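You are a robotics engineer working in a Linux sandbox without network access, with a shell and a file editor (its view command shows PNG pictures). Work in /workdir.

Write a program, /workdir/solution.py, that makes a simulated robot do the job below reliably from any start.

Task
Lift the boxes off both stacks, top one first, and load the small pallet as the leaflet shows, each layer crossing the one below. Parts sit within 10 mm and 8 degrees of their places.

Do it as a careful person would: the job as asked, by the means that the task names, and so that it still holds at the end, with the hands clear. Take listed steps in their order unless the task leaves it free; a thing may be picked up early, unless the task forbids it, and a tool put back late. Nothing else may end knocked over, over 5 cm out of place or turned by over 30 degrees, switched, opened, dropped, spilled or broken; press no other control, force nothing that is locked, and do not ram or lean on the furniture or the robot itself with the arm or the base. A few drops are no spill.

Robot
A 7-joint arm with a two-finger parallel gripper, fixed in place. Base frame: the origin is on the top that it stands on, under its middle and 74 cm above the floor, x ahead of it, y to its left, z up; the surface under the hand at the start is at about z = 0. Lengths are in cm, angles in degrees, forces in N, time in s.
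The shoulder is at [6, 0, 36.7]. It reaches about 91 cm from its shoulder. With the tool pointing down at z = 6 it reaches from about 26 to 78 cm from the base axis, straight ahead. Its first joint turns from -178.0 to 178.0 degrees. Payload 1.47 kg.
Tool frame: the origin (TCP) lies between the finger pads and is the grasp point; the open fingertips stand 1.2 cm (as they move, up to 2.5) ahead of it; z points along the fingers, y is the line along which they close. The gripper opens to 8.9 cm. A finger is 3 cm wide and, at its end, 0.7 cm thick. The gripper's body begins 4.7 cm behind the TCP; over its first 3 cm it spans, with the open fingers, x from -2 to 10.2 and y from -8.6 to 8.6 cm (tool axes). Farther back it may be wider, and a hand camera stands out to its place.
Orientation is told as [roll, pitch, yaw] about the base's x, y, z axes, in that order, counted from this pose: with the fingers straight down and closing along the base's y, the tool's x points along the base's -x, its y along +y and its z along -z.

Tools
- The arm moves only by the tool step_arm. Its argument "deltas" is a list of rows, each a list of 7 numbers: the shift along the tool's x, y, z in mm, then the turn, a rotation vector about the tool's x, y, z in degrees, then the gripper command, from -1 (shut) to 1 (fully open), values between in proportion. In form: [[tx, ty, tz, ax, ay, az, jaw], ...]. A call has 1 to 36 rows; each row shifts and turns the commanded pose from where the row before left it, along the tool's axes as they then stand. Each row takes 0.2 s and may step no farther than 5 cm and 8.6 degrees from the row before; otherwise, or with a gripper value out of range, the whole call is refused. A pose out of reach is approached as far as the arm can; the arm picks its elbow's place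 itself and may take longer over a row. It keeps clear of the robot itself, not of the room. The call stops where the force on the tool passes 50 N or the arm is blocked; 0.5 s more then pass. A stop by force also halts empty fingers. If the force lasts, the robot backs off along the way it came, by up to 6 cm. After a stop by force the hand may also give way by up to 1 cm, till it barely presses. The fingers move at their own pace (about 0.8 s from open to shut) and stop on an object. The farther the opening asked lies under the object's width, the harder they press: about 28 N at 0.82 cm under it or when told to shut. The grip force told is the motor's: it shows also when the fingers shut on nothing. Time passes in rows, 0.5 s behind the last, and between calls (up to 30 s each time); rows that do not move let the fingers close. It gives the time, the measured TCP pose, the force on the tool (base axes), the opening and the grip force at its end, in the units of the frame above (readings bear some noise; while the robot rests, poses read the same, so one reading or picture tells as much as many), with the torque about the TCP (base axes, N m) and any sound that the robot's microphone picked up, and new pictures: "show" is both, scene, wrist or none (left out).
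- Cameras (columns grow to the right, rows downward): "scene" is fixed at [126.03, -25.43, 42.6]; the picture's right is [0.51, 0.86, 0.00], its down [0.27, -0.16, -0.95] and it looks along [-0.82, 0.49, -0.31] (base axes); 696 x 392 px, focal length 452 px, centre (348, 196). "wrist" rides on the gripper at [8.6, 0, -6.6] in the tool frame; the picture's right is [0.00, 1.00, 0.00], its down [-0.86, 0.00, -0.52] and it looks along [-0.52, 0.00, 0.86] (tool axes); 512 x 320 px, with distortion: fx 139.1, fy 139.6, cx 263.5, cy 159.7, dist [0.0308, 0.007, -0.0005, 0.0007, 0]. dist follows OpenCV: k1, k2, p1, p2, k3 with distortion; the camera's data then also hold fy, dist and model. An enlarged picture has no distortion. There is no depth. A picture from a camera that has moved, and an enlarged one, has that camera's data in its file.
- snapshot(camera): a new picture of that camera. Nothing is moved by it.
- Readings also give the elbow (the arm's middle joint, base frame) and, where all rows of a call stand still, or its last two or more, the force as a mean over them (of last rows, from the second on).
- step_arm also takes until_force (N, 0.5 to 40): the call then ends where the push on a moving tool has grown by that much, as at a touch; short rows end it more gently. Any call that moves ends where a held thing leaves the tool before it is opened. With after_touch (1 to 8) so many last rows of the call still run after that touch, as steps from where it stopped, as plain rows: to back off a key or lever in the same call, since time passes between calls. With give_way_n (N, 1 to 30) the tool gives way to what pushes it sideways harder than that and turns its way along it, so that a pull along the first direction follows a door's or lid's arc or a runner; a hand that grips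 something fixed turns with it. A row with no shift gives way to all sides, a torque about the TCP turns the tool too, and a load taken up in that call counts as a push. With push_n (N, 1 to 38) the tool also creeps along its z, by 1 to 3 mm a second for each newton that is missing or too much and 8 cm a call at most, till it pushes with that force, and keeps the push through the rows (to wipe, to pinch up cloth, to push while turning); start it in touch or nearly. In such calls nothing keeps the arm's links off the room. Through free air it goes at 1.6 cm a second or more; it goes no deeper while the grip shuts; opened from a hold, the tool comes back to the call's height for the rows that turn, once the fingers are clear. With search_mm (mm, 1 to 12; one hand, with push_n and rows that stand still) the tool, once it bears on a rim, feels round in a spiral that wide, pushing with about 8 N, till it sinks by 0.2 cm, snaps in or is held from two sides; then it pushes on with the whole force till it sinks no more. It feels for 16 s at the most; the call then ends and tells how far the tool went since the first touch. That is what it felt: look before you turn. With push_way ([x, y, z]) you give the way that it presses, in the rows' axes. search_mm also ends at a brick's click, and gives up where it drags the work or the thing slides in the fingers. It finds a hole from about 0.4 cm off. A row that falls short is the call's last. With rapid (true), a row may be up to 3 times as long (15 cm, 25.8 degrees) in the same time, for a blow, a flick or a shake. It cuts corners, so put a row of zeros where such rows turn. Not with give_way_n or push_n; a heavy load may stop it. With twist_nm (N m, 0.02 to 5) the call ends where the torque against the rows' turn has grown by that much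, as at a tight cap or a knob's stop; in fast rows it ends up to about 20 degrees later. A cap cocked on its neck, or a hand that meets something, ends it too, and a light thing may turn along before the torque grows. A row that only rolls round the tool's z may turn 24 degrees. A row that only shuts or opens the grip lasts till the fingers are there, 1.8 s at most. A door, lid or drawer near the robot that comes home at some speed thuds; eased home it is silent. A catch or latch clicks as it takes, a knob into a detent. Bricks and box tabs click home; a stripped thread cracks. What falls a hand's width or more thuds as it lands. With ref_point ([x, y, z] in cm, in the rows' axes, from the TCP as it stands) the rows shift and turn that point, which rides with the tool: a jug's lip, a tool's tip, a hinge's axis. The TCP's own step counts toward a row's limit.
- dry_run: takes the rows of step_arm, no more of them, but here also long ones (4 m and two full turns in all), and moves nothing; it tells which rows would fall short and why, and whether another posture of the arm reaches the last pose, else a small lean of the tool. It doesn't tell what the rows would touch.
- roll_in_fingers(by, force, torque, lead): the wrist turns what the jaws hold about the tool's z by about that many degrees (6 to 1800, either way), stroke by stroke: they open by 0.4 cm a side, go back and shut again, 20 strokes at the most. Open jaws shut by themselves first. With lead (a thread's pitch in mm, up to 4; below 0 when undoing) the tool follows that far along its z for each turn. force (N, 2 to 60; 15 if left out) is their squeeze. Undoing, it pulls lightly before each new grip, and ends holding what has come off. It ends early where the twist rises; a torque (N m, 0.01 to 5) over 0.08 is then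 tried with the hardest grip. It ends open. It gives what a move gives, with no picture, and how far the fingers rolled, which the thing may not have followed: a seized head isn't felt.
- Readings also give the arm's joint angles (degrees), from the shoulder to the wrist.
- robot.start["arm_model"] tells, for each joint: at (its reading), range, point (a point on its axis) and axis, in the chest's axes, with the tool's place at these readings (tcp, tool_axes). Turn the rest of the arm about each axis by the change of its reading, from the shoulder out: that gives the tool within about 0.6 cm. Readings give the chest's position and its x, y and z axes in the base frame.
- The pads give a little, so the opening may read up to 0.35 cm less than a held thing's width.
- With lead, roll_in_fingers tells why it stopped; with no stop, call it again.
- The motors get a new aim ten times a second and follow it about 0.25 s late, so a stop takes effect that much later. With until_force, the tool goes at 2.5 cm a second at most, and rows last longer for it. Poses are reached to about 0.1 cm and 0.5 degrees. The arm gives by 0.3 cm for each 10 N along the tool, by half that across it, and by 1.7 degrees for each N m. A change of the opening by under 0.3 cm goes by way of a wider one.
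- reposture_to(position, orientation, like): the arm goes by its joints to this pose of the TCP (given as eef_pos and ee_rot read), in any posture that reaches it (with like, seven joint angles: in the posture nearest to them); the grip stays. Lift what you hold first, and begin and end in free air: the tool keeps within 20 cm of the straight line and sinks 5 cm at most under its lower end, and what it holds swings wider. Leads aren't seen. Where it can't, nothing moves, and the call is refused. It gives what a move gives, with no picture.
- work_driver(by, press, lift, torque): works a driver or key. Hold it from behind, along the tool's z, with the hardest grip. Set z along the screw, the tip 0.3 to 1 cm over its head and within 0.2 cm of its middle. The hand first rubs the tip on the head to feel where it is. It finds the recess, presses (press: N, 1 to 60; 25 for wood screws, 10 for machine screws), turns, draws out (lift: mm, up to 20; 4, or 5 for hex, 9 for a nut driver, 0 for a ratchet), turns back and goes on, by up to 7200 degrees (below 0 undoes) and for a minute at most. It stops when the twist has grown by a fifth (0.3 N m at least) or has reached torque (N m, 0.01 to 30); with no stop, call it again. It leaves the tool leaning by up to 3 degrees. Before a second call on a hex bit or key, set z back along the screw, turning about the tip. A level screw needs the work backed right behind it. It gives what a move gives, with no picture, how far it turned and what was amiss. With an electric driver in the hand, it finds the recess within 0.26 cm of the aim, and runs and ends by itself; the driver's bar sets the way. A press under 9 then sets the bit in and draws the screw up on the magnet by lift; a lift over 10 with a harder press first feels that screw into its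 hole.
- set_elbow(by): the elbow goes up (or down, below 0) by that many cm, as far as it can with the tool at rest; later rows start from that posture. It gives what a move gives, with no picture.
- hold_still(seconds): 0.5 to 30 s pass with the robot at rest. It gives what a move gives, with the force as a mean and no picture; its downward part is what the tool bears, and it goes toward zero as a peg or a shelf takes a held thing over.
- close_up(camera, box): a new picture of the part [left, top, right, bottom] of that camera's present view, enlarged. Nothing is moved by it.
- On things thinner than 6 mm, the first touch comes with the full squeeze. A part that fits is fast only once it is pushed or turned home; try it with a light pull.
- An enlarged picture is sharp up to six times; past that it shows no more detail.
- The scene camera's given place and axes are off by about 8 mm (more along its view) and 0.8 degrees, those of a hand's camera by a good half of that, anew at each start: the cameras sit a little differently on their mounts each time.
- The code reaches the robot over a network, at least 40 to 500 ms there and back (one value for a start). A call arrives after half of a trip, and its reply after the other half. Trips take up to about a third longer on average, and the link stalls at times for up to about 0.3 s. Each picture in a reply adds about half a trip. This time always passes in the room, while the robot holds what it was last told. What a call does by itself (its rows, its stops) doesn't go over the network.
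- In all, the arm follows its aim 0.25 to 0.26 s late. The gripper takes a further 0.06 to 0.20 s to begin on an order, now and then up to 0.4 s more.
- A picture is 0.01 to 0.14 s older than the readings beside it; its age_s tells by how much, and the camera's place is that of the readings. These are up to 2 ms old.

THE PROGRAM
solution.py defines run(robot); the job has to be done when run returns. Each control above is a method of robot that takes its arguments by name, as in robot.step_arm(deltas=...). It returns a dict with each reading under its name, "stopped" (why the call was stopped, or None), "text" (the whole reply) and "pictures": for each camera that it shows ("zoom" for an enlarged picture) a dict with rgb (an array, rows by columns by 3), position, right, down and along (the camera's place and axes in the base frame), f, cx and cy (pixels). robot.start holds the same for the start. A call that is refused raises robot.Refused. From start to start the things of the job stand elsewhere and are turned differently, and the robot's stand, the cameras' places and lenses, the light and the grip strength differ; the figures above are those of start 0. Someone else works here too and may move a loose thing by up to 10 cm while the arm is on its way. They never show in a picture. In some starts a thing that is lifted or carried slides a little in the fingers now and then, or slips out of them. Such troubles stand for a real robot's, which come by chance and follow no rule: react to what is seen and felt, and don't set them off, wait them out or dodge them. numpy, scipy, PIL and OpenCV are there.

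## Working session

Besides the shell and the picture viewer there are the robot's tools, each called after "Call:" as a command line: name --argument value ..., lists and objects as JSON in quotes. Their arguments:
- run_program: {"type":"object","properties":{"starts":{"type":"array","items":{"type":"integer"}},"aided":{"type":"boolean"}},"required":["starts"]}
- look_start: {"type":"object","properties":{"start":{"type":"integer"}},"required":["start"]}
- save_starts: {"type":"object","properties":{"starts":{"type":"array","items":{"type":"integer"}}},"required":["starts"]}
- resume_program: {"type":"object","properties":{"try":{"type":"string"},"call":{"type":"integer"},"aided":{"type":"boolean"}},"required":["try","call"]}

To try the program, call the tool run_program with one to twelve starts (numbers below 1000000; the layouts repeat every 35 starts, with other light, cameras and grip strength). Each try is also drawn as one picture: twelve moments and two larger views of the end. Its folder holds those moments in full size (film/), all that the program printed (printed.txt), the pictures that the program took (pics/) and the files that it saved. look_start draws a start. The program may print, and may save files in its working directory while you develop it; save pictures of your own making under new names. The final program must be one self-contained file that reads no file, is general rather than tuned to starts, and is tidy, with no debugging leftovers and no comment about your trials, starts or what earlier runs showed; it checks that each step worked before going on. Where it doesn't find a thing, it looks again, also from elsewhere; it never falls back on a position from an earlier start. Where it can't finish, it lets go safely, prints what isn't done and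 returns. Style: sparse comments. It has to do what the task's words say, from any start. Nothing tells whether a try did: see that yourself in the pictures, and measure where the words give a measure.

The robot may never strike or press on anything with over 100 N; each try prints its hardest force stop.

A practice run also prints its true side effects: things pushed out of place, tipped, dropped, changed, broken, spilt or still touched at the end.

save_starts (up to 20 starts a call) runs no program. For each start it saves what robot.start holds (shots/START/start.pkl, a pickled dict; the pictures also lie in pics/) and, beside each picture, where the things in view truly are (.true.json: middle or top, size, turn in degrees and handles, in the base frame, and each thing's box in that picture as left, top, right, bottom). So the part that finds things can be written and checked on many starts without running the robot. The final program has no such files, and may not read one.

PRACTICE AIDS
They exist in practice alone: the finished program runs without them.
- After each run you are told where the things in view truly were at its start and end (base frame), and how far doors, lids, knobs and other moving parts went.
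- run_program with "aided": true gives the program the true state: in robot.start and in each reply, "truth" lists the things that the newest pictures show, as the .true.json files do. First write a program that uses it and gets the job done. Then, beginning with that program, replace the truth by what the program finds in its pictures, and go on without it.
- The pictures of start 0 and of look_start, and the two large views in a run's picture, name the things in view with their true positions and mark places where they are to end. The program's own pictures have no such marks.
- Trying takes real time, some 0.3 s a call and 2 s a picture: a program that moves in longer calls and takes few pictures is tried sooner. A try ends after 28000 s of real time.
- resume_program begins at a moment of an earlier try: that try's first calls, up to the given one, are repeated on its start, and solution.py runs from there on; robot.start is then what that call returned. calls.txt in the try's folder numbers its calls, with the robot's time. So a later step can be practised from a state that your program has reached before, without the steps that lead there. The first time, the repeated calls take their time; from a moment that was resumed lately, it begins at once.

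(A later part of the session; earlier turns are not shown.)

```bash
cd /workdir/dev; cat p1_geo.py p2_arm.py
```

```text
"""Loads the small pallet as its leaflet shows: the wide box, then three crossed pinwheels.

Lengths are in cm, angles in degrees, poses are 4 x 4 matrices in the base frame.
"""
import contextlib
import functools
import itertools

import cv2
import numpy as np
from scipy import ndimage, optimize, spatial
from scipy.spatial.transform import Rotation

CARTON = (13.0, 5.6, 4.8)
SIZES = {'pallet': (20.0, 20.0, 3.1), 'leaflet': (42.0, 30.5, 0.4), 'wide': (19.0, 19.0, 5.0),
         'brown': CARTON, 'white': CARTON, 'green': CARTON}
LID, FLANK = (12.7, 5.5, 4.7), (18.7, 4.8, 5.0)   # a carton's top and the wide box's side, less their round edges
WEIGHTS = {'brown': 3.6, 'white': 2.3, 'green': 1.0}
LAYERS = {'brown': -1, 'white': 1, 'green': -1}   # from the bottom up, with the way that each pinwheel turns
ORDER = ['wide', *LAYERS]
GAP = 0.5                                         # between the cartons of a layer
OPEN = 8.9
FAR = 79                                          # from the shoulder; beyond it the arm has to lie low
SHOULDER = np.array([6.0, 0.0, 36.7])
DOWN = np.diag([-1.0, 1.0, -1.0, 1.0])


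class Trouble(Exception):
    """A step did not work out."""


# ---------------------------------------------------------------- geometry

def shift(x=0.0, y=0.0, z=0.0):
    pose = np.eye(4)
    pose[:3, 3] = x, y, z
    return pose


def turn(axis, angle):
    i, j = {'x': (1, 2), 'y': (2, 0), 'z': (0, 1)}[axis]
    c, s = np.cos(np.radians(angle)), np.sin(np.radians(angle))
    pose = np.eye(4)
    pose[[i, i, j, j], [i, j, i, j]] = c, -s, s, c
    return pose


def nudge(six):
    """Poses from shifts and rotation vectors."""
    pose = np.tile(np.eye(4), (*six.shape[:-1], 1, 1))
    pose[..., :3, 3], pose[..., :3, :3] = six[..., :3], Rotation.from_rotvec(six[..., 3:], degrees=True).as_matrix()
    return pose


inv = np.linalg.inv
# The turns that bring each side of a box up: top, bottom, flanks, ends.
SIDES = np.array([turn('x', angle) for angle in (0, 180, 90, -90)] + [turn('y', angle) for angle in (90, -90)])


def apply(pose, points):
    return points @ np.swapaxes(pose[..., :3, :3], -1, -2) + pose[..., None, :3, 3]


def yaw_of(pose):
    return np.degrees(np.arctan2(pose[1, 0], pose[0, 0]))


def tilt_of(pose):
    return np.degrees(np.arccos(np.clip(pose[2, 2], -1, 1)))


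def bearing(point):
    return np.degrees(np.arctan2(point[1] - SHOULDER[1], point[0] - SHOULDER[0]))


def wrap(angle, period=360):
    return (angle + period / 2) % period - period / 2


def either_way(*values):
    return [0] + [sign * value for value in values for sign in (1, -1)]


def radius(points):
    return np.linalg.norm((points - SHOULDER)[..., :2], axis=-1)


def raised(pose, height):
    """The pose, lifted to that height if it lies lower."""
    return shift(z=max(0.0, height - pose[2, 3])) @ pose


def difference(a, b):
    """Shift (base axes) and rotation vector (axes of a) from poses a to poses b."""
    spin = Rotation.from_matrix(np.swapaxes(a[..., :3, :3], -1, -2) @ b[..., :3, :3])
    return b[..., :3, 3] - a[..., :3, 3], spin.as_rotvec(degrees=True)


def steps_needed(a, b, step, swing):
    way, spin = difference(a, b)
    return max(np.linalg.norm(way, axis=-1).max() / step, np.linalg.norm(spin, axis=-1).max() / swing)


def between(a, b, share):
    way, spin = difference(a, b)
    pose = a.copy()
    pose[..., :3, 3] += way * share
    pose[..., :3, :3] = a[..., :3, :3] @ Rotation.from_rotvec(spin * share, degrees=True).as_matrix()
    return pose


def line(*stops, count=5):
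    return np.array([between(a, b, share) for a, b in zip(stops, stops[1:]) for share in np.linspace(0, 1, count)])


class Block:
    def __init__(self, kind, pose, size=None, end_seen=0):
        self.kind, self.pose, self.end_seen = kind, pose, end_seen
        self.half = np.array(SIZES[kind] if size is None else size) / 2
        self.balked = []   # the slants at which the hand met something on its way to this box

    @property
    def centre(self):
        return self.pose[:3, 3]

    @property
    def top(self):
        return self.centre[2] + np.abs(self.pose[2, :3]) @ self.half

    @property
    def tumbled(self):
        return tilt_of(self.pose) > 35

    def distance(self, points):
        out = np.abs((points - self.centre) @ self.pose[:3, :3]) - self.half
        return np.linalg.norm(np.maximum(out, 0), axis=-1) + np.minimum(out.max(-1), 0)

    def hides(self, eye, points):
        """Which of the points have this block between them and the eye."""
        start = (eye - self.centre) @ self.pose[:3, :3]
        rays = (points - eye) @ self.pose[:3, :3] + 1e-9
        a, b = (-self.half - start) / rays, (self.half - start) / rays
        return np.maximum(np.minimum(a, b).max(-1), 0) < np.minimum(np.maximum(a, b).min(-1), 0.99)

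    def skin(self, counts=(5, 3, 2)):
        grid = itertools.product(*(np.linspace(-1, 1, n) for n in counts))
        return np.array(list(grid)) * self.half


# ---------------------------------------------------------------- the robot's shape

STAND = [Block('plate', shift(0.2, 3.8, 5), (29.4, 35.2, 10)),
         Block('post', shift(-10, 16, 50), (8, 8, 100))]
TRUNK = Block('trunk', shift(6, 0, 27), (13, 13, 34))


def tip_ahead(opening):
    """How far the fingertips stand ahead of the TCP; they swing on 5.5 cm links."""
    return np.sqrt(5.5 ** 2 - (opening / 2 - 0.9) ** 2) - 3.0


def hand_spheres(opening):
    """Rows of x, y, z and radius in the tool frame."""
    h, t, shut = opening / 2, tip_ahead(opening), OPEN - opening
    finger = [(1.15, h + .33, t - .33, .33), (1.15, h + .33, t - 1.8, .33), (1.15, h + .33, t - 3.3, .33),
              (.55, h + .65, t - 1.4, .62), (.55, h + .65, t - 2.9, .62), (.7, h + .7, t - 4.3, .8),
              (.4, h + 2.5, t - 6.1, 1.0), (.2, 7.85 - .36 * shut, -6.5 + .42 * shut, .8)]
    fingers = [(sx * x, sy * y, z, r) for x, y, z, r in finger for sx in (-1, 1) for sy in (-1, 1)]
    body = [(0, y, -6.6, 2.2) for y in (-4.2, 0, 4.2)] + [(x, y, -10.3, 2.9) for x in (-1.1, 1.1) for y in (-3, 3)]
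    camera = [(9.2, 0, -7.6, 2.4), (6, 0, -10.5, 1.5)]
    wrist = [(0, -4.6, -14.8, 2.8), (0, 0, -15, 4.8), (0, 0, -19, 5.2), (0, 0, -23, 5), (0, 0, -27, 5)]
    ridge = [(-4, y, -9.6, 1.2) for y in (-2, 0, 2)]
    return np.array(fingers + body + camera + ridge + wrist)


PADS, BEHIND_PADS, HOUSING = slice(24), slice(24, None), slice(32, None)   # parts of those rows
CAMERA = np.array([[8.6, 0, -6.6]])


class Room:
    """What the arm has to keep clear of: the things of the job, and all that stays where it is."""

    def __init__(self):
        self.things, self.fixtures = [], list(STAND)
        self.table = Block('table', np.eye(4), (400, 400, 400))
        self.bare = np.zeros((0, 3))   # points of its top that hold nothing but things of the job

    def of_kind(self, kind):
        return [thing for thing in self.things if thing.kind == kind]

    def blocks(self, *but):
        return self.fixtures + [thing for thing in self.things if thing not in but]

    def beneath(self, box):
        """The boxes under this one that are still to be loaded."""
        return [thing for thing in self.things if thing.kind in ORDER[ORDER.index(box.kind) + 1:]
                and box.distance(np.append(thing.centre[:2], box.centre[2])) < 0]

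    def covered(self, thing):
        above = apply(thing.pose, thing.skin((5, 3, 1)) * (0.8, 0.7, 0) + (0, 0, thing.half[2] + 1.5))
        return not thing.tumbled and (self.distance(above, [thing]) < 0).any()

    def open_places(self, box):
        """A few places near this carton where the table has room for it and for the hand."""
        ring = [shift(SHOULDER[0]) @ turn('z', bearing(box.centre) + angle) @ shift(reach, 0, 2.4) @ turn('z', 90)
                for angle in either_way(*range(5, 100, 5)) for reach in (62, 54, 46, 38)]
        spots, disc = np.array(ring)[:, :3, 3], [turn('z', angle)[:3, 0] * r for angle in range(0, 360, 20) for r in (3, 8)]
        bare = spatial.KDTree(self.bare[:, :2]).query((spots[:, None] + disc)[..., :2])[0].max(1) < 1.5
        gaps = np.min([block.distance(spots) for block in self.blocks(box)], 0)
        return [ring[i] for i in np.argsort(gaps < 12, kind='stable') if bare[i] and gaps[i] > 8.5][:6]

    def skyline(self):
        return max([10.0] + [thing.top for thing in self.things])

    def distance(self, points, but=()):
        gap = points[..., 2].copy()
        for block in self.blocks(*but):
            near = np.linalg.norm(points - block.centre, axis=-1) < np.linalg.norm(block.half) + 12
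            gap[near] = np.minimum(gap[near], block.distance(points[near]))
        return gap

    def clearance(self, poses, spheres, but=()):
        """The least gap for each pose of the spheres."""
        points = apply(poses, spheres[:, :3])
        return (np.minimum(self.distance(points, but), TRUNK.distance(points)) - spheres[:, 3]).min(-1)


class Kinematics:
    """The arm's model; every method works on many postures at once."""
    REACH, WRIST_OFFSET, WRIST_BEHIND = 64.88, 7.6, 24.7

    def __init__(self, start):
        model, chest = start['arm_model'], np.array([0, 0, SHOULDER[2]])
        self.at, self.limits = np.array(model['at']), np.array(model['range'])
        self.points = np.array(model['point']) + chest
        self.axes = np.array(model['axis']) / np.linalg.norm(model['axis'], axis=1)[:, None]
        self.tool = shift(*(model['tcp'] + chest))
        self.tool[:3, :3] = Rotation.from_matrix(np.transpose(model['tool_axes'])).as_matrix()

    def forward(self, q):
        chain, points, axes = np.tile(np.eye(4), (len(q), 1, 1)), [], []
        for point, axis, angle in zip(self.points, self.axes, np.radians(q - self.at).T):
            points.append(chain[:, :3, :3] @ point + chain[:, :3, 3])
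            axes.append(chain[:, :3, :3] @ axis)
            k, angle = np.cross(np.eye(3), axis), angle[:, None, None]
            chain[:, :3, :3] = chain[:, :3, :3] @ (np.eye(3) + np.sin(angle) * k + (1 - np.cos(angle)) * k @ k)
            chain[:, :3, 3] = points[-1] - chain[:, :3, :3] @ point
        return chain @ self.tool, np.stack(points, 1), np.stack(axes, 1)

    def approach(self, q, goal, rounds, like=None):
        """Least-motion steps toward the goal, as the arm itself takes them. Gives postures and misses."""
        for _ in range(rounds):
            tool, points, axes = self.forward(q)
            way, spin = difference(tool, goal)
            error = np.hstack([way / 30, np.radians(np.einsum('nij,nj->ni', tool[:, :3, :3], spin))])
            cols = np.concatenate([np.cross(axes, tool[:, None, :3, 3] - points) / 30, axes], 2)
            rows = cols.transpose(0, 2, 1)
            drift = np.zeros_like(q) if like is None else 0.2 * np.radians(like - q)
            wanted = error[..., None] - rows @ drift[..., None]
            step = np.degrees(drift + (cols @ np.linalg.solve(rows @ cols + 3e-4 * np.eye(6), wanted))[..., 0])
            q = q + step / np.maximum(1, np.abs(step).max(1, keepdims=True) / 20)
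            q = np.clip(q, self.limits[:, 0], self.limits[:, 1])
        return q, 30 * np.linalg.norm(error, axis=1)

    def solve(self, goals, seeds):
        q, _ = self.approach(seeds, goals, 30, like=seeds)
        return self.approach(q, goals, 12)

    def follow(self, q, stops):
        """Postures along straight moves through stops (candidates x stops x 4 x 4), and the worst miss."""
        trail, worst, here = [q], np.zeros(len(q)), self.forward(q)[0]
        for stop in np.swapaxes(stops, 0, 1):
            count = int(steps_needed(here, stop, 3, 8)) + 1
            for i in range(count):
                q, miss = self.approach(q, between(here, stop, (i + 1) / count), 4)
                trail.append(q)
                worst = np.maximum(worst, miss)
            here = stop
        return np.stack(trail, 1), worst

    def spare_reach(self, goals):
        """By how much the outstretched arm would overshoot these poses."""
        local = apply(inv(goals), SHOULDER[None])[..., 0, :]
        across = np.hypot(local[..., 0], local[..., 1]) - self.WRIST_OFFSET
        return self.REACH - np.hypot(across, local[..., 2] + self.WRIST_BEHIND)

    def ease(self, trail, room, spheres=None, but=()):
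        """The least room, in cm, that the links have along each trail; 5 degrees from a stop count as 1."""
        q = trail.reshape(-1, 7)
        tool, points, axes = self.forward(q)
        elbow, wrist = points[:, 3], points[:, 4]
        upper = np.stack([SHOULDER + (elbow - SHOULDER) * s for s in (0.35, 0.7, 1)], 1)
        fore = np.stack([wrist - axes[:, 4] * back for back in (0, 7, 14, 21, 28)], 1)
        bulge = fore[:, :3] - 4.5 * axes[:, None, 5]
        hand = hand_spheres(OPEN)[HOUSING][:9]
        hand_points = apply(tool, hand[:, :3])
        to_links = np.linalg.norm(hand_points[:, :, None] - np.hstack([upper, fore[:, 1:]])[:, None], axis=-1)
        gaps = [room.distance(upper).min(1) - 7, room.distance(fore).min(1) - 4.8, room.distance(bulge).min(1) - 4,
                TRUNK.distance(fore[:, :3]).min(1) - 5, (to_links.min(2) - hand[:, 3]).min(1) - 5.5,
                np.minimum(q - self.limits[:, 0], self.limits[:, 1] - q).min(1) / 5 - 1]
        if spheres is not None:
            gaps.append(room.clearance(tool, spheres, but))
        return np.min(gaps, axis=0).reshape(trail.shape[:2]).min(1)


# ---------------------------------------------------------------- moving

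class Arm:
    def __init__(self, robot, room):
        self.robot, self.room = robot, room
        self.model = Kinematics(robot.start)
        self.reading = robot.start
        self.aim, self.jaw = self.pose, OPEN

    @property
    def pose(self):
        pose = shift(*self.reading['eef_pos'])
        pose[:3, :3] = Rotation.from_euler('xyz', self.reading['ee_rot'], degrees=True).as_matrix()
        return pose @ DOWN

    @property
    def joints(self):
        return np.array([self.reading['joint angles']], float)

    @property
    def opening(self):
        return self.reading['opening']

    def rows(self, poses, jaws):
        rows = []
        for here, there, jaw in zip([self.aim] + poses, poses, jaws):
            way, spin = difference(here, there)
            rows.append([float(v) for v in (*(10 * way @ here[:3, :3]), *spin, 2 * jaw / OPEN - 1)])
        return rows

    def play(self, poses, jaws=None, **options):
        """One row for each pose. Tells whether all of them ran."""
        jaws = [self.jaw] * len(poses) if jaws is None else jaws
        for i in range(0, len(poses), 36):
            part, openings = poses[i:i + 36], jaws[i:i + 36]
            self.reading = self.robot.step_arm(deltas=self.rows(part, openings), **options)
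            self.aim, self.jaw = part[-1], openings[-1]
            if self.reading['stopped'] or steps_needed(self.pose, self.aim, 1, 3) > 1:
                self.aim = self.pose
                return False
        return True

    def spaced(self, stops, step):
        """Poses through the stops, at most a step apart, that start and end gently."""
        stops = [self.aim, *stops]
        marks = np.cumsum([0] + [steps_needed(a, b, step, min(7, 3 * step)) + 1e-6 for a, b in zip(stops, stops[1:])])
        poses = []
        for a, b, begin, end in zip(stops, stops[1:], marks, marks[1:]):
            ticks = [begin]
            while ticks[-1] < end:
                ticks.append(ticks[-1] + min(1, 0.35 + 0.5 * min(ticks[-1], marks[-1] - ticks[-1])))
            poses += [between(a, b, (tick - begin) / (ticks[-1] - begin)) for tick in ticks[1:]]
        return poses

    def move(self, *stops, step=3.5, **options):
        return self.play(self.spaced(stops, step), **options)

    def go(self, *stops, **options):
        if not self.move(*stops, **options):
            raise Trouble(f"a move ended short ({self.reading['stopped'] or 'out of reach'})")

    def settle(self, goal):
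        """Takes out what is left between the goal and the measured pose."""
        if 1 < steps_needed(self.pose, goal, 0.12, 0.5) < 6:
            self.play([goal @ inv(self.pose) @ self.aim] * 2)

    def grip(self, opening):
        self.play([self.aim], [opening])

    def holds(self, width):
        return self.jaw == 0 and width - 0.6 < self.opening < width + 2.2

    def at_height(self, pose, height):
        """The pose lifted to that height, and drawn in or out as far as the arm's reach asks."""
        pose, outward = raised(pose, height), turn('z', bearing(pose[:3, 3]))[:3, 0]
        for _ in range(15):
            spare = self.model.spare_reach(pose)
            pose = shift(*(outward * (int(spare > 44) - int(spare < 1)))) @ pose
        return pose

    def rise(self, height):
        if self.aim[2, 3] < height - 0.5:
            self.go(self.at_height(self.aim, height))

    def seeds(self, goal, sideways=False):
        """First guesses of the posture, elbow up."""
        heading = bearing(apply(goal, np.array([[0, 0, -self.model.WRIST_BEHIND]]))[0])
        wrists = itertools.product((-100, 0, 100), (-90, 90)) if sideways else [(0, wrap(heading - yaw_of(goal)))]
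        return np.array([[heading - j3 / 2, 15, j3, 105, j5, 70, j7] for j5, j7 in wrists for j3 in (0, -50, 50)])

    def options(self, routes, sideways=False):
        """Ways for the arm to follow the routes: which route each is for, and its trail of postures."""
        seeds = [self.seeds(route[0], sideways) for route in routes]
        which = np.repeat(np.arange(len(routes)), len(seeds[0]))
        routes = np.array(routes)[which]
        q, miss = self.model.solve(routes[:, 0], np.vstack(seeds))
        fits = miss < 0.1
        if not fits.any():
            return which[:0], np.zeros((0, 1, 7))
        trail, miss = self.model.follow(q[fits], routes[fits])
        return which[fits][miss < 0.15], trail[miss < 0.15]

    def way_is_clear(self, spheres, *postures):
        """Out of a tight spot, and into one, the gaps may be as small as they are there."""
        trail = np.vstack([np.linspace(a, b, 25) for a, b in zip(postures, postures[1:])])
        gaps = self.model.ease(trail[:, None], self.room, spheres)
        gone = np.cumsum(np.abs(np.diff(trail, axis=0, prepend=trail[:1])).max(1))
        allowed = np.minimum(gaps[0] + gone / 20, gaps[-1] + (gone[-1] - gone) / 20) - 0.5
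        return (gaps > np.minimum(1, allowed)).all()

    def swing(self, q, depth=2):
        """Goes by the joints to that posture, in stages if the way is bowed. Tells whether the arm got there."""
        poses = self.model.forward(np.linspace(self.joints[0], q, 9))[0]
        goal, way = poses[-1], poses[:, :3, 3]
        bow = way - np.linspace(way[0], way[-1], 9)
        if depth == 0 or (bow[:, 2].min() > -4 and np.linalg.norm(bow, axis=1).max() < 18):
            angles = Rotation.from_matrix((goal @ DOWN)[:3, :3]).as_euler('xyz', degrees=True)
            with contextlib.suppress(self.robot.Refused):
                self.reading = self.robot.reposture_to(position=way[-1].tolist(), orientation=angles.tolist(),
                                                       like=q.tolist())
                self.aim = self.pose if self.reading['stopped'] else goal
                if self.reading['stopped']:
                    raise Trouble(f"a change of posture ended short ({self.reading['stopped']})")
                return True
        return depth > 0 and self.swing((self.joints[0] + q) / 2, depth - 1) and self.swing(q, depth - 1)

    def travel(self, q):
        """Takes the empty hand over everything to that posture. Tells whether there was a clear way."""
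        goal, hand = self.model.forward(q[None])[0][0], hand_spheres(OPEN)
        for detour, extra in itertools.product((False, True), (4, 10, 18, 26)):
            height = self.room.skyline() + extra
            here = self.model.approach(self.joints, self.at_height(self.aim, height)[None], 15)[0][0]
            there = self.model.approach(q[None], self.at_height(goal, height)[None], 15)[0][0]
            aloft = (here + there) / 2 * (1, 0, 0, 0, 0, 0, 1) + (0, -5, 0, 85, 0, 60, 0)
            stages = [aloft, there] if detour else [there]
            if (self.way_is_clear(hand[BEHIND_PADS], self.joints[0], here, *stages, q)
                    and self.way_is_clear(hand + (0, 0, 0, 2.5), here, *stages)):
                self.rise(height)
                return all(map(self.swing, stages)) and (steps_needed(self.aim, goal, 0.3, 1) < 1 or self.move(goal))
        return False
```

```bash
cd /workdir/dev; cat p3_view.py
```

```text
# ---------------------------------------------------------------- pictures

# Logarithms of red and of blue over green, and how far they spread.
TINTS = {'table': (-0.30, 0.19, 0.085), 'pallet': (0.07, -0.17, 0.11), 'wide': (0.07, -0.31, 0.11),
         'leaflet': (0.0, -0.05, 0.11), 'brown': (0.23, -0.40, 0.13), 'white': (0.0, -0.03, 0.11),
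         'green': (-0.57, -0.35, 0.22)}
ANY = np.eye(6)   # the ways in which a thing may be off
FLAT, HELD = ANY[[0, 1, 5]], ANY[[0, 2, 4, 1]]


def tint_of(colours):
    logs = np.log(colours + 4)
    return logs[..., ::2] - logs[..., 1:2]


def plane(xs, ys, height):
    x, y = np.meshgrid(xs, ys)
    return np.stack([x, y, np.full(x.shape, float(height))], -1)


def mean_of_seen(values, unseen):
    return (np.nansum(values, 0) + 0.01 * unseen) / (np.isfinite(values).sum(0) + 0.01)


def rim(block, spacing=1.0):
    """Points along the edges of the upper face: their outward normals, their tangents and the side they are on.

    Where an end face is turned to the camera, its two flanks stand in for the faint edge above it.
    """
    def along(half):
        return np.linspace(0.6 - half, half - 0.6, int(2 * half / spacing) + 1)

    a, b, c = block.half
    boards = [(x, 1.6) for x in np.linspace(-8.4, 8.4, 5)] if block.kind == 'pallet' else [(0, a)]
    rows = []
    for (middle, half), sign in itertools.product(boards, (-1, 1)):
        rows += [(middle + x, sign * b, c, 0, sign, 0, 1, 0, 0, sign + 2) for x in along(half)]
        if sign == block.end_seen:
            rows += [(sign * a, y * b, z, 0, y, 0, 0, 0, 1, sign + 1) for z in along(c)[1:] for y in (-1, 1)]
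        else:
            rows += [(middle + sign * half, y, c, sign, 0, 0, 0, 1, 0, sign + 1) for y in along(b)]
    return np.split(np.array(rows), (3, 6, 9), axis=1)


def frame_of(block):
    """Points along all twelve edges, each with the normals of the two faces that meet there."""
    rows = []
    for (along, first, second), a, b in itertools.product([np.roll(np.eye(3), i, 0) for i in range(3)], (-1, 1), (-1, 1)):
        shares = np.linspace(-1, 1, 2 * int(along @ block.half / 1.2) + 3)[1::2]
        rows += [((share * along + a * first + b * second) * block.half, a * first, b * second) for share in shares]
    return np.swapaxes(rows, 0, 1)


def contrast(a, b):
    return np.linalg.norm(a - b, axis=-1) / (np.linalg.norm(a, axis=-1) + 20)


class Camera:
    """What is learnt about the hand's camera: how it sits on its mount, and its colour cast."""

    def __init__(self):
        self.mount, self.cast = np.eye(4), np.zeros(2)

    def balance(self, image):
        """Takes the cast from the blue table top."""
        tints = tint_of(image[image[..., 2] > 50])
        blue = tints[tints[:, 1] - tints[:, 0] > 0.28]
        if len(blue) > 2000:
            self.cast = np.median(blue, 0) - TINTS['table'][:2]

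    def likeness(self, colours, kind):
        """Near white, colours may be washed out."""
        *tint, spread = TINTS[kind]
        seen, glare = tint_of(colours) - self.cast, np.clip(colours.max(-1, keepdims=True) / 40 - 4.4, 0, 1)
        off = np.min([np.linalg.norm(seen * (1 + boost * glare) - tint, axis=-1) for boost in (0, 0.4, 0.9)], 0) / spread
        lit = np.clip(colours[..., 1] / (40 if kind in ('white', 'leaflet') else 15) - 1, 0, 1)
        return lit / (1 + off ** 4 / 4)


class View:
    """A picture of the hand's camera. What the hand hides, or what lies outside, is not a number."""

    def __init__(self, picture, camera, tool, opening):
        self.camera, self.f = camera, picture['f']
        self.image = cv2.GaussianBlur(np.asarray(picture['rgb'], np.float32), (0, 0), 0.6)
        self.middle = np.array([picture['cx'], picture['cy']])
        self.nominal = shift(*picture['position'])
        self.nominal[:3, :3] = np.transpose([picture[axis] for axis in ('right', 'down', 'along')])
        rays = plane(*(np.arange(n) - c for n, c in zip(self.image.shape[1::-1], self.middle)), self.f)
        hand = [(shift(0, 0, -9), (4.6, 14, 9))]
        for side in (-1, 1) if opening > 7.5 else ():
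            hand += [(shift(0, side * (opening / 2 + 0.7), tip_ahead(opening) - 2.5), (3.4, 1.8, 5.6)),
                     (shift(0, side * (opening / 2 + 2.6), -4.6), (3, 4.4, 5))]
        for pose, size in hand:
            self.image[Block('hand', inv(self.pose) @ tool @ pose, size).hides(np.zeros(3), rays)] = np.nan

    @property
    def pose(self):
        return self.nominal @ self.camera.mount

    def pixels(self, points):
        local = (points - self.pose[:3, 3]) @ self.pose[:3, :3]
        return self.f * local[..., :2] / np.maximum(local[..., 2:], 1e-3) + self.middle

    def colours(self, points):
        pixels = np.clip(self.pixels(points), -9, 9999).astype(np.float32)
        return cv2.remap(self.image, pixels, None, cv2.INTER_LINEAR, borderValue=(np.nan,) * 3)

    def hidden(self, points, blocks):
        return np.any([block.hides(self.pose[:3, 3], points) for block in [TRUNK, *blocks]], 0)

    def likeness(self, points, kind, blocks):
        return np.where(self.hidden(points, blocks), np.nan, self.camera.likeness(self.colours(points), kind))

    def blueness(self, points, blocks):
        """Only the table is blue, and it stays so in the shade."""
        return np.where(self.hidden(points, blocks), np.nan, tint_of(self.colours(points))[..., 1] - self.camera.cast[1])

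    def rim(self, block, poses, spacing):
        """The wide box is plain all over: of a side that is turned to the camera, the lower edge shows best."""
        points, normals, tangents, _ = rim(block, spacing)
        if block.kind == 'wide' and block.half[0] == block.half[1]:
            shown = ((apply(inv(poses), self.pose[None, :3, 3]) - points) * normals).sum(-1, keepdims=True) > 0
            points = points - shown * block.half * (0, 0, 2)
        return points, normals, tangents

    def marks(self, block, poses, margin, spacing=1.0):
        """For each pose and each point of the rim: is the right colour inside and another outside?"""
        points, normals, _ = self.rim(block, poses, spacing)
        inner, outer = (self.colours(apply(poses, points + way * margin * normals)) for way in (-1, 1))
        return self.camera.likeness(inner, block.kind) * np.minimum(contrast(inner, outer) / 0.16, 1)

    def novelty(self, points, kind, room):
        """Colour counts for less where a known thing of much the same colour lies behind it."""
        beyond = 5 * points - 4 * self.pose[:3, 3]
        alike = [block for block in room if np.linalg.norm(np.subtract(TINTS.get(block.kind, 9), TINTS[kind])) < 0.2]
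        return 1 - 0.45 * self.hidden(beyond, alike)

    def outline(self, block, poses, margin, others):
        """How well the block's outline shows at each of the poses."""
        points, first, second = frame_of(block)
        rays = apply(inv(poses), self.pose[None, :3, 3]) - points
        deep, inner, outer = (apply(poses, points + out * (first + second)) for out in (-1.2, -margin, margin))
        marks = self.camera.likeness(np.array([self.colours(deep), self.colours(inner)]), block.kind).mean(0)
        marks *= np.minimum(contrast(self.colours(inner), self.colours(outer)) / 0.25, 1) * self.novelty(inner, block.kind, others)
        marks[np.isnan(marks) | (margin < 0.4 and self.hidden(outer, others))] = 0.5
        return np.average(marks, 1, ((rays * first).sum(-1) * (rays * second).sum(-1) < 0) + 1e-9)

    def printing(self, box, others):
        """What speaks for a carton lying this way up: plain lids, and sides with letters and a band at the foot."""
        merit = 0
        for side in SIDES:
            face = Block(box.kind, box.pose @ inv(side), np.abs(side[:3, :3]) @ box.half * 2)
            points = apply(face.pose, plane(*(np.arange(0.2 - half, half, 0.2) for half in face.half[:2]), face.half[2]))
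            ray = self.pose[:3, 3] - points.mean((0, 1))
            colours = np.where(self.hidden(points, others)[..., None], np.nan, self.colours(points))
            weight = np.clip(ray @ face.pose[:3, 2] / np.linalg.norm(ray) - 0.25, 0, 0.4) * np.isfinite(colours).mean()
            if weight < 0.05:
                continue
            foreign = contrast(np.nanmedian(colours, (0, 1)), colours)
            grain = np.nanmean(contrast(colours[5:-5, 5:-7], colours[5:-5, 7:-5]))
            heights = (points - box.centre) @ box.pose[:3, 2]
            foot, head = (np.nanmean(np.append(foreign[np.abs(heights - z) < 0.25], 0)) for z in (-1.75, 1.75))
            merit += weight * (np.tanh(grain / 0.03 - 1.5) * (1 - 2 * abs(side[2, 2])) + np.tanh((foot - head) / 0.15))
        return merit

    def edges(self, block, reach, others):
        """Where the rim is seen: its points, their pixels, and the weighted directions across it."""
        points, normals, tangents = self.rim(block, block.pose, 0.5)
        steps = np.arange(-reach - 0.3, reach + 0.31, 0.04)
        across = apply(block.pose, points[:, None] + steps[:, None] * normals[:, None])
        colours = self.colours(across)
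        seen = np.isfinite(colours[..., 0]).cumprod(1).sum(1)
        usable = (seen > len(steps) / 2 + 3) & ~self.hidden(across[:, 0], others)
        colours = np.nan_to_num(np.take_along_axis(colours, np.minimum(np.arange(len(steps)), seen[:, None] - 1)[..., None], 1))
        own = colours[:, :5].mean(1, keepdims=True)
        slope = np.linalg.norm(ndimage.gaussian_filter1d(colours, 1.5, axis=1, order=1, mode='nearest'), axis=-1)
        slope /= np.linalg.norm(own, axis=-1) + 20
        foreign = np.linalg.norm(colours - own, axis=-1) / (np.linalg.norm(colours, axis=-1) + 20)
        passed = np.pad(np.maximum.accumulate(foreign, 1), ((0, 0), (5, 0)))[:, :-5]
        peaks = (slope == ndimage.maximum_filter1d(slope, 5, axis=1)) & (np.abs(steps) < reach)
        best = np.arange(len(points)), (peaks * np.sqrt(slope) * np.exp(-passed / 0.15 - (steps / reach) ** 2 / 2)).argmax(1)
        weights = usable * peaks[best] * np.minimum(slope[best] / 0.012, 1) * self.camera.likeness(own[:, 0], block.kind)
        along = self.pixels(apply(block.pose, points + 0.1 * tangents)) - self.pixels(apply(block.pose, points))
        along /= np.linalg.norm(along, axis=1, keepdims=True) + 1e-9
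        keep = weights > 0.1
        return points[keep], self.pixels(across[best])[keep], (along[:, ::-1] * (1, -1) * weights[:, None])[keep]


def match(block, poses, views, margin, spacing=1.0):
    """How well the block's upper face shows at each of the poses."""
    marks = mean_of_seen([view.marks(block, poses, margin, spacing) for view in views], 0.3)
    by_side = np.array([marks[:, rim(block, spacing)[3][:, 0] == side].mean(1) for side in range(4)])
    return (2 * marks.mean(1) + by_side.mean(0) + by_side.min(0)) / 4


def support(block, views, others):
    """The share of its rim that shows where it should; what no view can see counts half."""
    points = apply(block.pose, rim(block)[0])
    marks = np.array([np.where(view.hidden(points, others), np.nan, view.marks(block, block.pose[None], 0.3)[0])
                      for view in views])
    return mean_of_seen(marks, 0.5).mean()


def adjust(blocks, seen, ways=FLAT, camera=None):
    """Moves the blocks, and the camera on its mount if one is given, till their rims lie on the edges seen."""
    poses, mount = [block.pose for block in blocks], camera and camera.mount

    def misses(change):
        for block, pose, own in zip(blocks, poses, change.reshape(-1, len(ways))):
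            block.pose = pose @ nudge(own @ ways)
        if camera:
            camera.mount = mount @ nudge(change[-6:])
        return np.concatenate([((view.pixels(apply(block.pose, points)) - pixels) * square).sum(1)
                               for view, block, points, pixels, square in seen] + [0.3 * change])

    pixels_per_cm = np.mean([view.f / np.linalg.norm(view.pose[:3, 3] - block.centre) for view, block, *_ in seen])
    start = np.zeros(len(ways) * len(blocks) + 6 * bool(camera))
    misses(optimize.least_squares(misses, start, loss='cauchy', f_scale=max(0.1 * pixels_per_cm, 0.5), max_nfev=25).x)


def refine(block, views, others, ways):
    for reach in (0.5, 0.35, 0.3):
        adjust([block], [(view, block, *view.edges(block, reach, others)) for view in views], ways)
    return support(block, views, others)


def locate(block, views, others, spans=(1.5, 1.5, 8), ways=FLAT):
    """Looks for the block about its pose and moves it there. Tells how well it shows."""
    tries = np.array(list(itertools.product(*(np.linspace(-span, span, 11) for span in spans))))
    scores = match(block, block.pose @ nudge(tries @ ways[:3]), views, 0.3, block.half[1] / 4)
    near = (np.abs(tries - tries[scores.argmax()]) <= 0.5 * np.array(spans)).all(1)
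    block.pose = block.pose @ nudge(np.average(tries, 0, near * np.exp((scores - scores.max()) / 0.02)) @ ways[:3])
    return refine(block, views, others, ways)


def best_of(fits):
    return max(fits, key=lambda fit: fit[0])


def scan(shape, views, others, allowed):
    """Things like the shape, at its height and slant but anywhere on the table, each with how well it shows."""
    step = 1.5 if shape.kind == 'leaflet' else 0.5
    face = apply(shape.pose, shape.half[None] * (0, 0, 1))[0]
    grid = plane(np.arange(-45, 100, step), np.arange(-90, 90, step), face[2])
    share = mean_of_seen([view.likeness(grid, shape.kind, others) for view in views], 0.3)
    share = ndimage.uniform_filter(share, int(1.3 * shape.half[1] / step))
    spots, share = grid[allowed(grid)], share[allowed(grid)]
    spots = spots[share > np.clip(share.max(initial=0) - 0.3, 0.4, 0.55)]
    if not len(spots):
        return []
    poses, upright = nudge(np.pad(spots, ((0, 0), (0, 3)))), shift(*-face) @ shape.pose
    turns = [turn('z', yaw) @ upright for yaw in range(0, 360 if tilt_of(upright) > 1 else 180, 4)]
    scores = np.array([match(shape, poses @ turned, views, 0.9 * step, shape.half[1] / 2.5) for turned in turns])
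    best, found = scores.max(0), []
    while best.max() > 0.45 and len(found) < 6:
        i = best.argmax()
        block = Block(shape.kind, poses[i] @ turns[scores[:, i].argmax()], 2 * shape.half)
        best[block.distance(spots) < 0.1 + 2 * step] = 0
        ways = np.array([np.kron(np.eye(2), upright[:3, :3].T) @ way for way in FLAT])
        found.append((locate(block, views, others, (2 * step, 2 * step, 4), ways), block))
    return sorted(found, key=lambda entry: -entry[0])


def hunt(box, views, room, point, span):
    """Looks about the point for a box that may lie any way up. Gives how well it shows, and its likeliest pose."""
    def merit(poses, margin):
        gap = room.distance(apply(poses, frame_of(box)[0]), [box]).min(1)
        sunk = np.maximum(0, 2 - room.distance(apply(poses, box.skin((3, 1, 1)) * (0.6, 0, 0)), [box]).min(1))
        slant = np.sqrt(np.abs(1 - np.square(poses[:, 2, :3]).max(1)))
        return (np.mean([view.outline(box, poses, margin, others) for view in views], 0)
                - 0.04 * np.minimum(np.abs(gap), 3) - 0.1 * sunk - 0.3 * np.minimum(slant, 0.15))

    def climb(poses, margin):
        for spread in np.repeat((1, 0.6, 0.3), 3):
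            steps = random.normal(size=(40, 6)) * (0.5, 0.5, 0.5, 8, 4, 4) * margin * spread
            steps[0] = 0
            tries = np.array(poses)[:, None] @ nudge(steps)
            merits = merit(tries.reshape(-1, 4, 4), margin).reshape(len(poses), -1)
            poses = tries[np.arange(len(poses)), merits.argmax(1)]
        return sorted(zip(merits.max(1), poses), key=lambda fit: -fit[0])

    random, others, steps = np.random.default_rng(len(views)), room.blocks(box), np.arange(-span, span + 1)
    grid = np.array([plane(point[0] + steps, point[1] + steps, z) for z in np.arange(2.5, room.skyline() + 8)])
    share = mean_of_seen([[view.likeness(layer, box.kind, others) * view.novelty(layer, box.kind, others) for layer in grid]
                          for view in views], 0.3)
    share = ndimage.uniform_filter(share, 3) * (room.distance(grid, [box]) > 1.6) * (room.table.distance(grid) < 0)
    if share.max() < 0.35:
        return 0, box
    count, chance = 500 * span + 5000, share.ravel() ** 8
    spots = random.choice(grid.reshape(-1, 3), count, p=chance / chance.sum())
    leans = random.normal(size=(count, 6)) * (0.3, 0.3, 0.3, 25, 20, 0) * random.integers(2, size=(count, 1))
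    poses = nudge(np.hstack([spots, np.outer(random.uniform(0, 360, count), (0, 0, 1))])) @ nudge(leans) @ random.choice(SIDES, count)
    fits = climb(poses[np.argsort(-merit(poses, 1.1))[:60]], 1.0)
    fits = climb([pose @ turn('x', roll) for _, pose in fits[:6] for roll in range(0, 90, 15)], 0.5)
    fits = climb([pose @ turn('x', roll) for _, pose in fits[:3] for roll in (0, 90)], 0.3)
    return max(((score, Block(box.kind, pose @ side)) for score, pose in fits for side in SIDES[:2]),
               key=lambda fit: fit[0] + 0.02 * fit[1].pose[2, 2] + 0.2 * np.mean([view.printing(fit[1], others) for view in views]))
```

```bash
cd /workdir/dev; cat p4_eye.py
```

```text
# ---------------------------------------------------------------- finding things

class Eye:
    SURE = 0.6

    def __init__(self, arm, room):
        self.arm, self.room, self.camera = arm, room, Camera()
        self.views, self.just_found = [], None

    def look(self):
        rows, columns = self.arm.robot.start['pictures']['wrist']['rgb'].shape[:2]
        picture = self.arm.robot.close_up(camera='wrist', box=[0, 0, columns, rows])['pictures']['zoom']
        return View(picture, self.camera, self.arm.pose, self.arm.opening)

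    def look_at(self, point, distance, twist=0):
        """A list with one view from above the point, or with none where the arm can't get there."""
        arm = self.arm
        for slant in (0, 12, -12, 24, -24, 36, -36):
            pose = (shift(*point) @ turn('z', bearing(point)) @ turn('y', -slant) @ turn('z', twist)
                    @ shift(-7, 0, distance) @ turn('y', -15) @ turn('z', 180) @ DOWN)
            if not 2 < arm.model.spare_reach(pose) < 38 or radius(pose[:3, 3]) < 25 or pose[2, 3] < self.room.skyline() + 6:
                continue
            _, trails = arm.options([[pose]])
            ease = arm.model.ease(trails, self.room, hand_spheres(OPEN))
            for i in np.argsort(np.abs(trails[:, 0, 2]) / 50 - np.minimum(ease, 4)):
                if ease[i] > 1 and arm.travel(trails[i, 0]):
                    return [self.look()]
        return []

    def sweep(self, point):
        """Views of the point, and then of ever more of the table around it."""
        yield from self.look_at(point * (1, 1, 0), 48)
        for reach, twist, angle in itertools.product((50, 72, 32), (0, 90), (-35, 35, 0)):
            spot = shift(SHOULDER[0]) @ turn('z', bearing(point) + angle) @ shift(reach)
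            yield from self.look_at(spot[:3, 3], 48, twist)

    def vacant(self, points):
        gaps = [block.distance(points - (0, 0, 1)) for block in self.room.blocks()]
        return (radius(points) < 92) & (self.room.table.distance(points) < 0) & (np.min(gaps, 0) > -0.1)

    def survey(self):
        pallet = self.find_pallet()
        self.room.things.append(pallet)
        for angle in (-35, 35):
            self.views += self.look_at((shift(SHOULDER[0]) @ turn('z', bearing(pallet.centre) + angle) @ shift(52))[:3, 3], 48)
        self.map_table(pallet)
        wide, = self.find(Block('wide', shift(z=16.9)), 1, pallet.centre)
        self.room.things += self.columns_under(wide)
        tops = self.find_columns(pallet.centre)
        blocks = [pallet, wide, *tops]
        adjust(blocks, [(view, block, *view.edges(block, 0.3, self.room.blocks(block)))
                        for view in self.views for block in blocks], camera=self.camera)

    def find_pallet(self):
        """Finds the pallet, and from several views of it how the camera sits on its mount."""
        ahead = shift(SHOULDER[0]) @ turn('z', bearing(self.arm.pose[:3, 3])) @ shift(48)
        for first in self.sweep(ahead[:3, 3]):
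            self.camera.balance(first.image)
            for score, pallet in scan(Block('pallet', shift(z=1.55)), [first], STAND, self.vacant)[:1]:
                if score < self.SURE:
                    continue
                self.views, seen = [first], []
                for twist in (90, 0, -90):
                    self.views += self.look_at(pallet.centre, 32, twist)
                for view in self.views:
                    own = Block('pallet', pallet.pose)
                    if locate(own, [view], STAND, (2, 2, 4)) > self.SURE:
                        seen.append((view, pallet, *view.edges(own, 0.3, STAND)))
                if len(seen) > 2:
                    adjust([pallet], seen, camera=self.camera)
                    return pallet
        raise Trouble('the pallet was not found')

    def find_leaflet(self, pallet):
        """A list with the leaflet, or with nothing if it doesn't stand on the table."""
        sheet, more = Block('leaflet', shift(z=13.3) @ turn('x', 60)), self.sweep(pallet.centre)
        for least in (self.SURE, self.SURE, 0.55, 0.5):
            found = scan(sheet, self.views, STAND, lambda points: pallet.distance(points) < 50)
            if found and found[0][0] > least:
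                return [found[0][1]]
            self.views += itertools.islice(more, 2)
        return []

    def map_table(self, pallet):
        """Finds the table's outline. The pallet lies square to it near the front, and a wall stands at the back."""
        leaflets, frame = self.find_leaflet(pallet), shift(z=-pallet.centre[2]) @ pallet.pose
        grid = plane(np.arange(-110, 110), np.arange(-110, 110), 0)
        blue = np.any([view.likeness(apply(frame, grid), 'table', STAND) > 0.6 for view in self.views], 0)
        patches = ndimage.label(ndimage.binary_opening(blue, np.ones((3, 3))))[0]
        top = grid[patches == np.bincount(patches[patches > 0]).argmax()]
        self.room.bare = apply(frame, top)
        back = apply(inv(frame), leaflets[0].centre[None])[0, 1] if leaflets else (top.min(0) + top.max(0))[1] / 2
        if back < 0:
            frame, top = frame @ turn('z', 180), -top
        low, high = top.min(0), np.maximum(top.max(0), (0, abs(back) + 15, 0))
        self.room.table = Block('table', frame @ shift(*(low + high) / 2), high - low + (10, 0, 200))
        self.room.fixtures += [*leaflets, Block('wall', frame @ shift(0, high[1] + 5), (240, 10, 130))]

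    def columns_under(self, wide):
        """The two columns run one way or the other: the table can't show through the right pair."""
        pairs = [[Block('brown', wide.pose @ turn('z', angle) @ shift(0, y, -4.9)) for y in (-4.65, 4.65)]
                 for angle in (0, 90)]
        blue = []
        for pair in pairs:
            points = np.array([apply(shift(z=height - 9.6) @ box.pose, box.skin((27, 12, 1)) * 0.97)
                               for box in pair for height in (0.1, 0.5, 1, 2, 4, 7, 10)])
            blue.append(sum((view.blueness(points, STAND) > 0.1).sum() for view in self.views))
        return [box for pair, count in zip(pairs, blue) if count < 2 * min(blue) + 10
                for top in pair for box in [top, *self.column_under(top)]]

    @staticmethod
    def column_under(top):
        return [Block(kind, shift(z=-4.8 * level) @ top.pose) for level, kind in enumerate(LAYERS) if level]

    def find_columns(self, point):
        tops = self.find(Block('brown', shift(z=12)), 2, point)
        for top in tops:
            self.room.things += self.column_under(top)
            foot = apply(top.pose, plane(np.arange(-9, 10), np.arange(-5, 6), -top.centre[2]))
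            self.room.bare = np.vstack([self.room.bare, *foot])
        return tops

    def uncover(self, point):
        """Enters the columns that the wide box has stood on."""
        self.room.things = [thing for thing in self.room.things
                            if thing.kind not in LAYERS or np.linalg.norm((thing.centre - point)[:2]) > 8]
        self.views = []
        self.find_columns(point)

    def find(self, shape, count, point):
        """Picks things like the shape out from afar, checks each from close by and enters it in the room."""
        found, more = [], self.sweep(point)
        while True:
            hits = scan(shape, self.views[-8:], self.room.blocks(), self.vacant) if self.views else []
            for score, block in hits[:count + 1]:
                if score > 0.5 and self.vacant(block.centre) and (self.check(block) or self.check(block, 90)):
                    self.room.things.append(block)
                    found.append(block)
                    if len(found) == count:
                        return found
            self.views.append(next(more, None))
            if self.views[-1] is None:
                raise Trouble(f'a {shape.kind} box was not found')

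    def look_down(self, point, distance, twist=0, offsets=((0, 6), (0, -6))):
        """Views from above the point and a little aside of it."""
        distance, frame = max(distance, self.room.skyline() + 10 - point[2]), turn('z', bearing(point))[:3, :2]
        return [view for offset in offsets for view in self.look_at(point + frame @ offset, distance, twist)]

    def look_round(self, point):
        return self.look_down(point, 22, offsets=((0, 14), (13, 4), (2, -14), (-13, -3), (0, 0)))

    def check(self, box, twist=0, least=SURE):
        views = self.look_down(box.centre, 20 + box.half[1], twist)
        self.views += views
        return bool(views) and self.confirm(box, views, least)

    def confirm(self, box, views, least=SURE):
        """Tells whether the box shows about where it is thought to be, and if so puts its pose right."""
        seen, others = Block(box.kind, box.pose), self.room.blocks(box)
        fits = [(locate(seen, views, others), seen)]
        for along in (-6, -3, 3, 6) if fits[0][0] < 0.85 else ():
            slid = Block(box.kind, seen.pose @ shift(along))
            fits.append((locate(slid, views, others) - 0.05, slid))
        score, seen = best_of(fits)
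        if score > least:
            box.pose = seen.pose
        return score > least

    def recover(self, box):
        """Finds a box again that may have been moved or have fallen."""
        self.views, self.just_found = [], box
        if tilt_of(box.pose) < 1 and self.check(box, least=0.85):
            return
        for offset in (0, 0), (0, 22), (0, -22), (20, 0), (-20, 0):
            point = box.centre + turn('z', bearing(box.centre))[:3, :2] @ offset
            views = self.look_round(point)
            score, seen = hunt(box, views, self.room, point, 26) if views else (0, box)
            if score > 0.5:
                if np.linalg.norm((seen.centre - point)[:2]) > 6:
                    views = self.look_round(seen.centre) or views
                score, seen = hunt(box, views, self.room, seen.centre, 4)
            if score > self.SURE:
                return self.enter(box, seen, views)
        raise Trouble(f'a {box.kind} box was not found')

    def enter(self, box, seen, views):
        """Takes over the pose in which a lost box was seen; what it stood on may have gone along."""
        below, before = self.room.beneath(box), box.pose
        floors = np.array([0] + [thing.top for thing in self.room.things if thing is not box]) + box.half[2]
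        level = floors[np.abs(floors - seen.centre[2]).argmin()]
        box.pose = shift(*seen.centre[:2], level) @ turn('z', yaw_of(seen.pose))
        if steps_needed(box.pose, seen.pose, 0.8, 8) > 1 or not self.confirm(box, views):
            box.pose = seen.pose
        elif self.room.distance(apply(box.pose, box.skin((5, 3, 1)) * 0.5 - (0, 0, 3)), [box]).min() > 0.3:
            for thing in below:
                thing.pose = box.pose @ inv(before) @ thing.pose

    def face(self, kind, pose, size, anywhere=False):
        """The true pose of a face that should lie there, square to the fingers; None if it doesn't show.

        It may have slid down, and just after the grip it may lie anywhere along its length.
        """
        def guess(x=0.0, down=0.0):
            moved = shift(z=-down) @ pose @ shift(x)
            beyond = apply(inv(moved), views[0].pose[None, :3, 3])[0, 0]
            return Block(kind, moved, size, np.sign(beyond) * (abs(beyond) > size[0] / 2 + 1.5))

        views = [self.look()]
        same, near = guess(), guess()
        fits = [(support(same, views, []) + 0.08, same), (refine(near, views, [], HELD) + 0.04, near)]
        for x, down, slant, doubt in [(0, 0.8, 6, 0), (0, 2.2, 6, 0), (0, 0, 30, 0.04),
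                                      *((x, 0, 6, 0.07) for x in (-2, 2, -4.5, 4.5) if anywhere)]:
            if best_of(fits)[0] < 1 - doubt:
                off = guess(x, down)
                score = locate(off, views, [], (1.5 if x else 0.6, 1, slant), HELD)
                fits.append((score - doubt - 0.005 * min(tilt_of(inv(pose) @ off.pose), 10), off))
        score, seen = best_of(fits)
        return seen.pose @ shift(y=-(inv(pose) @ seen.pose)[1, 3]) if score > self.SURE else None
```

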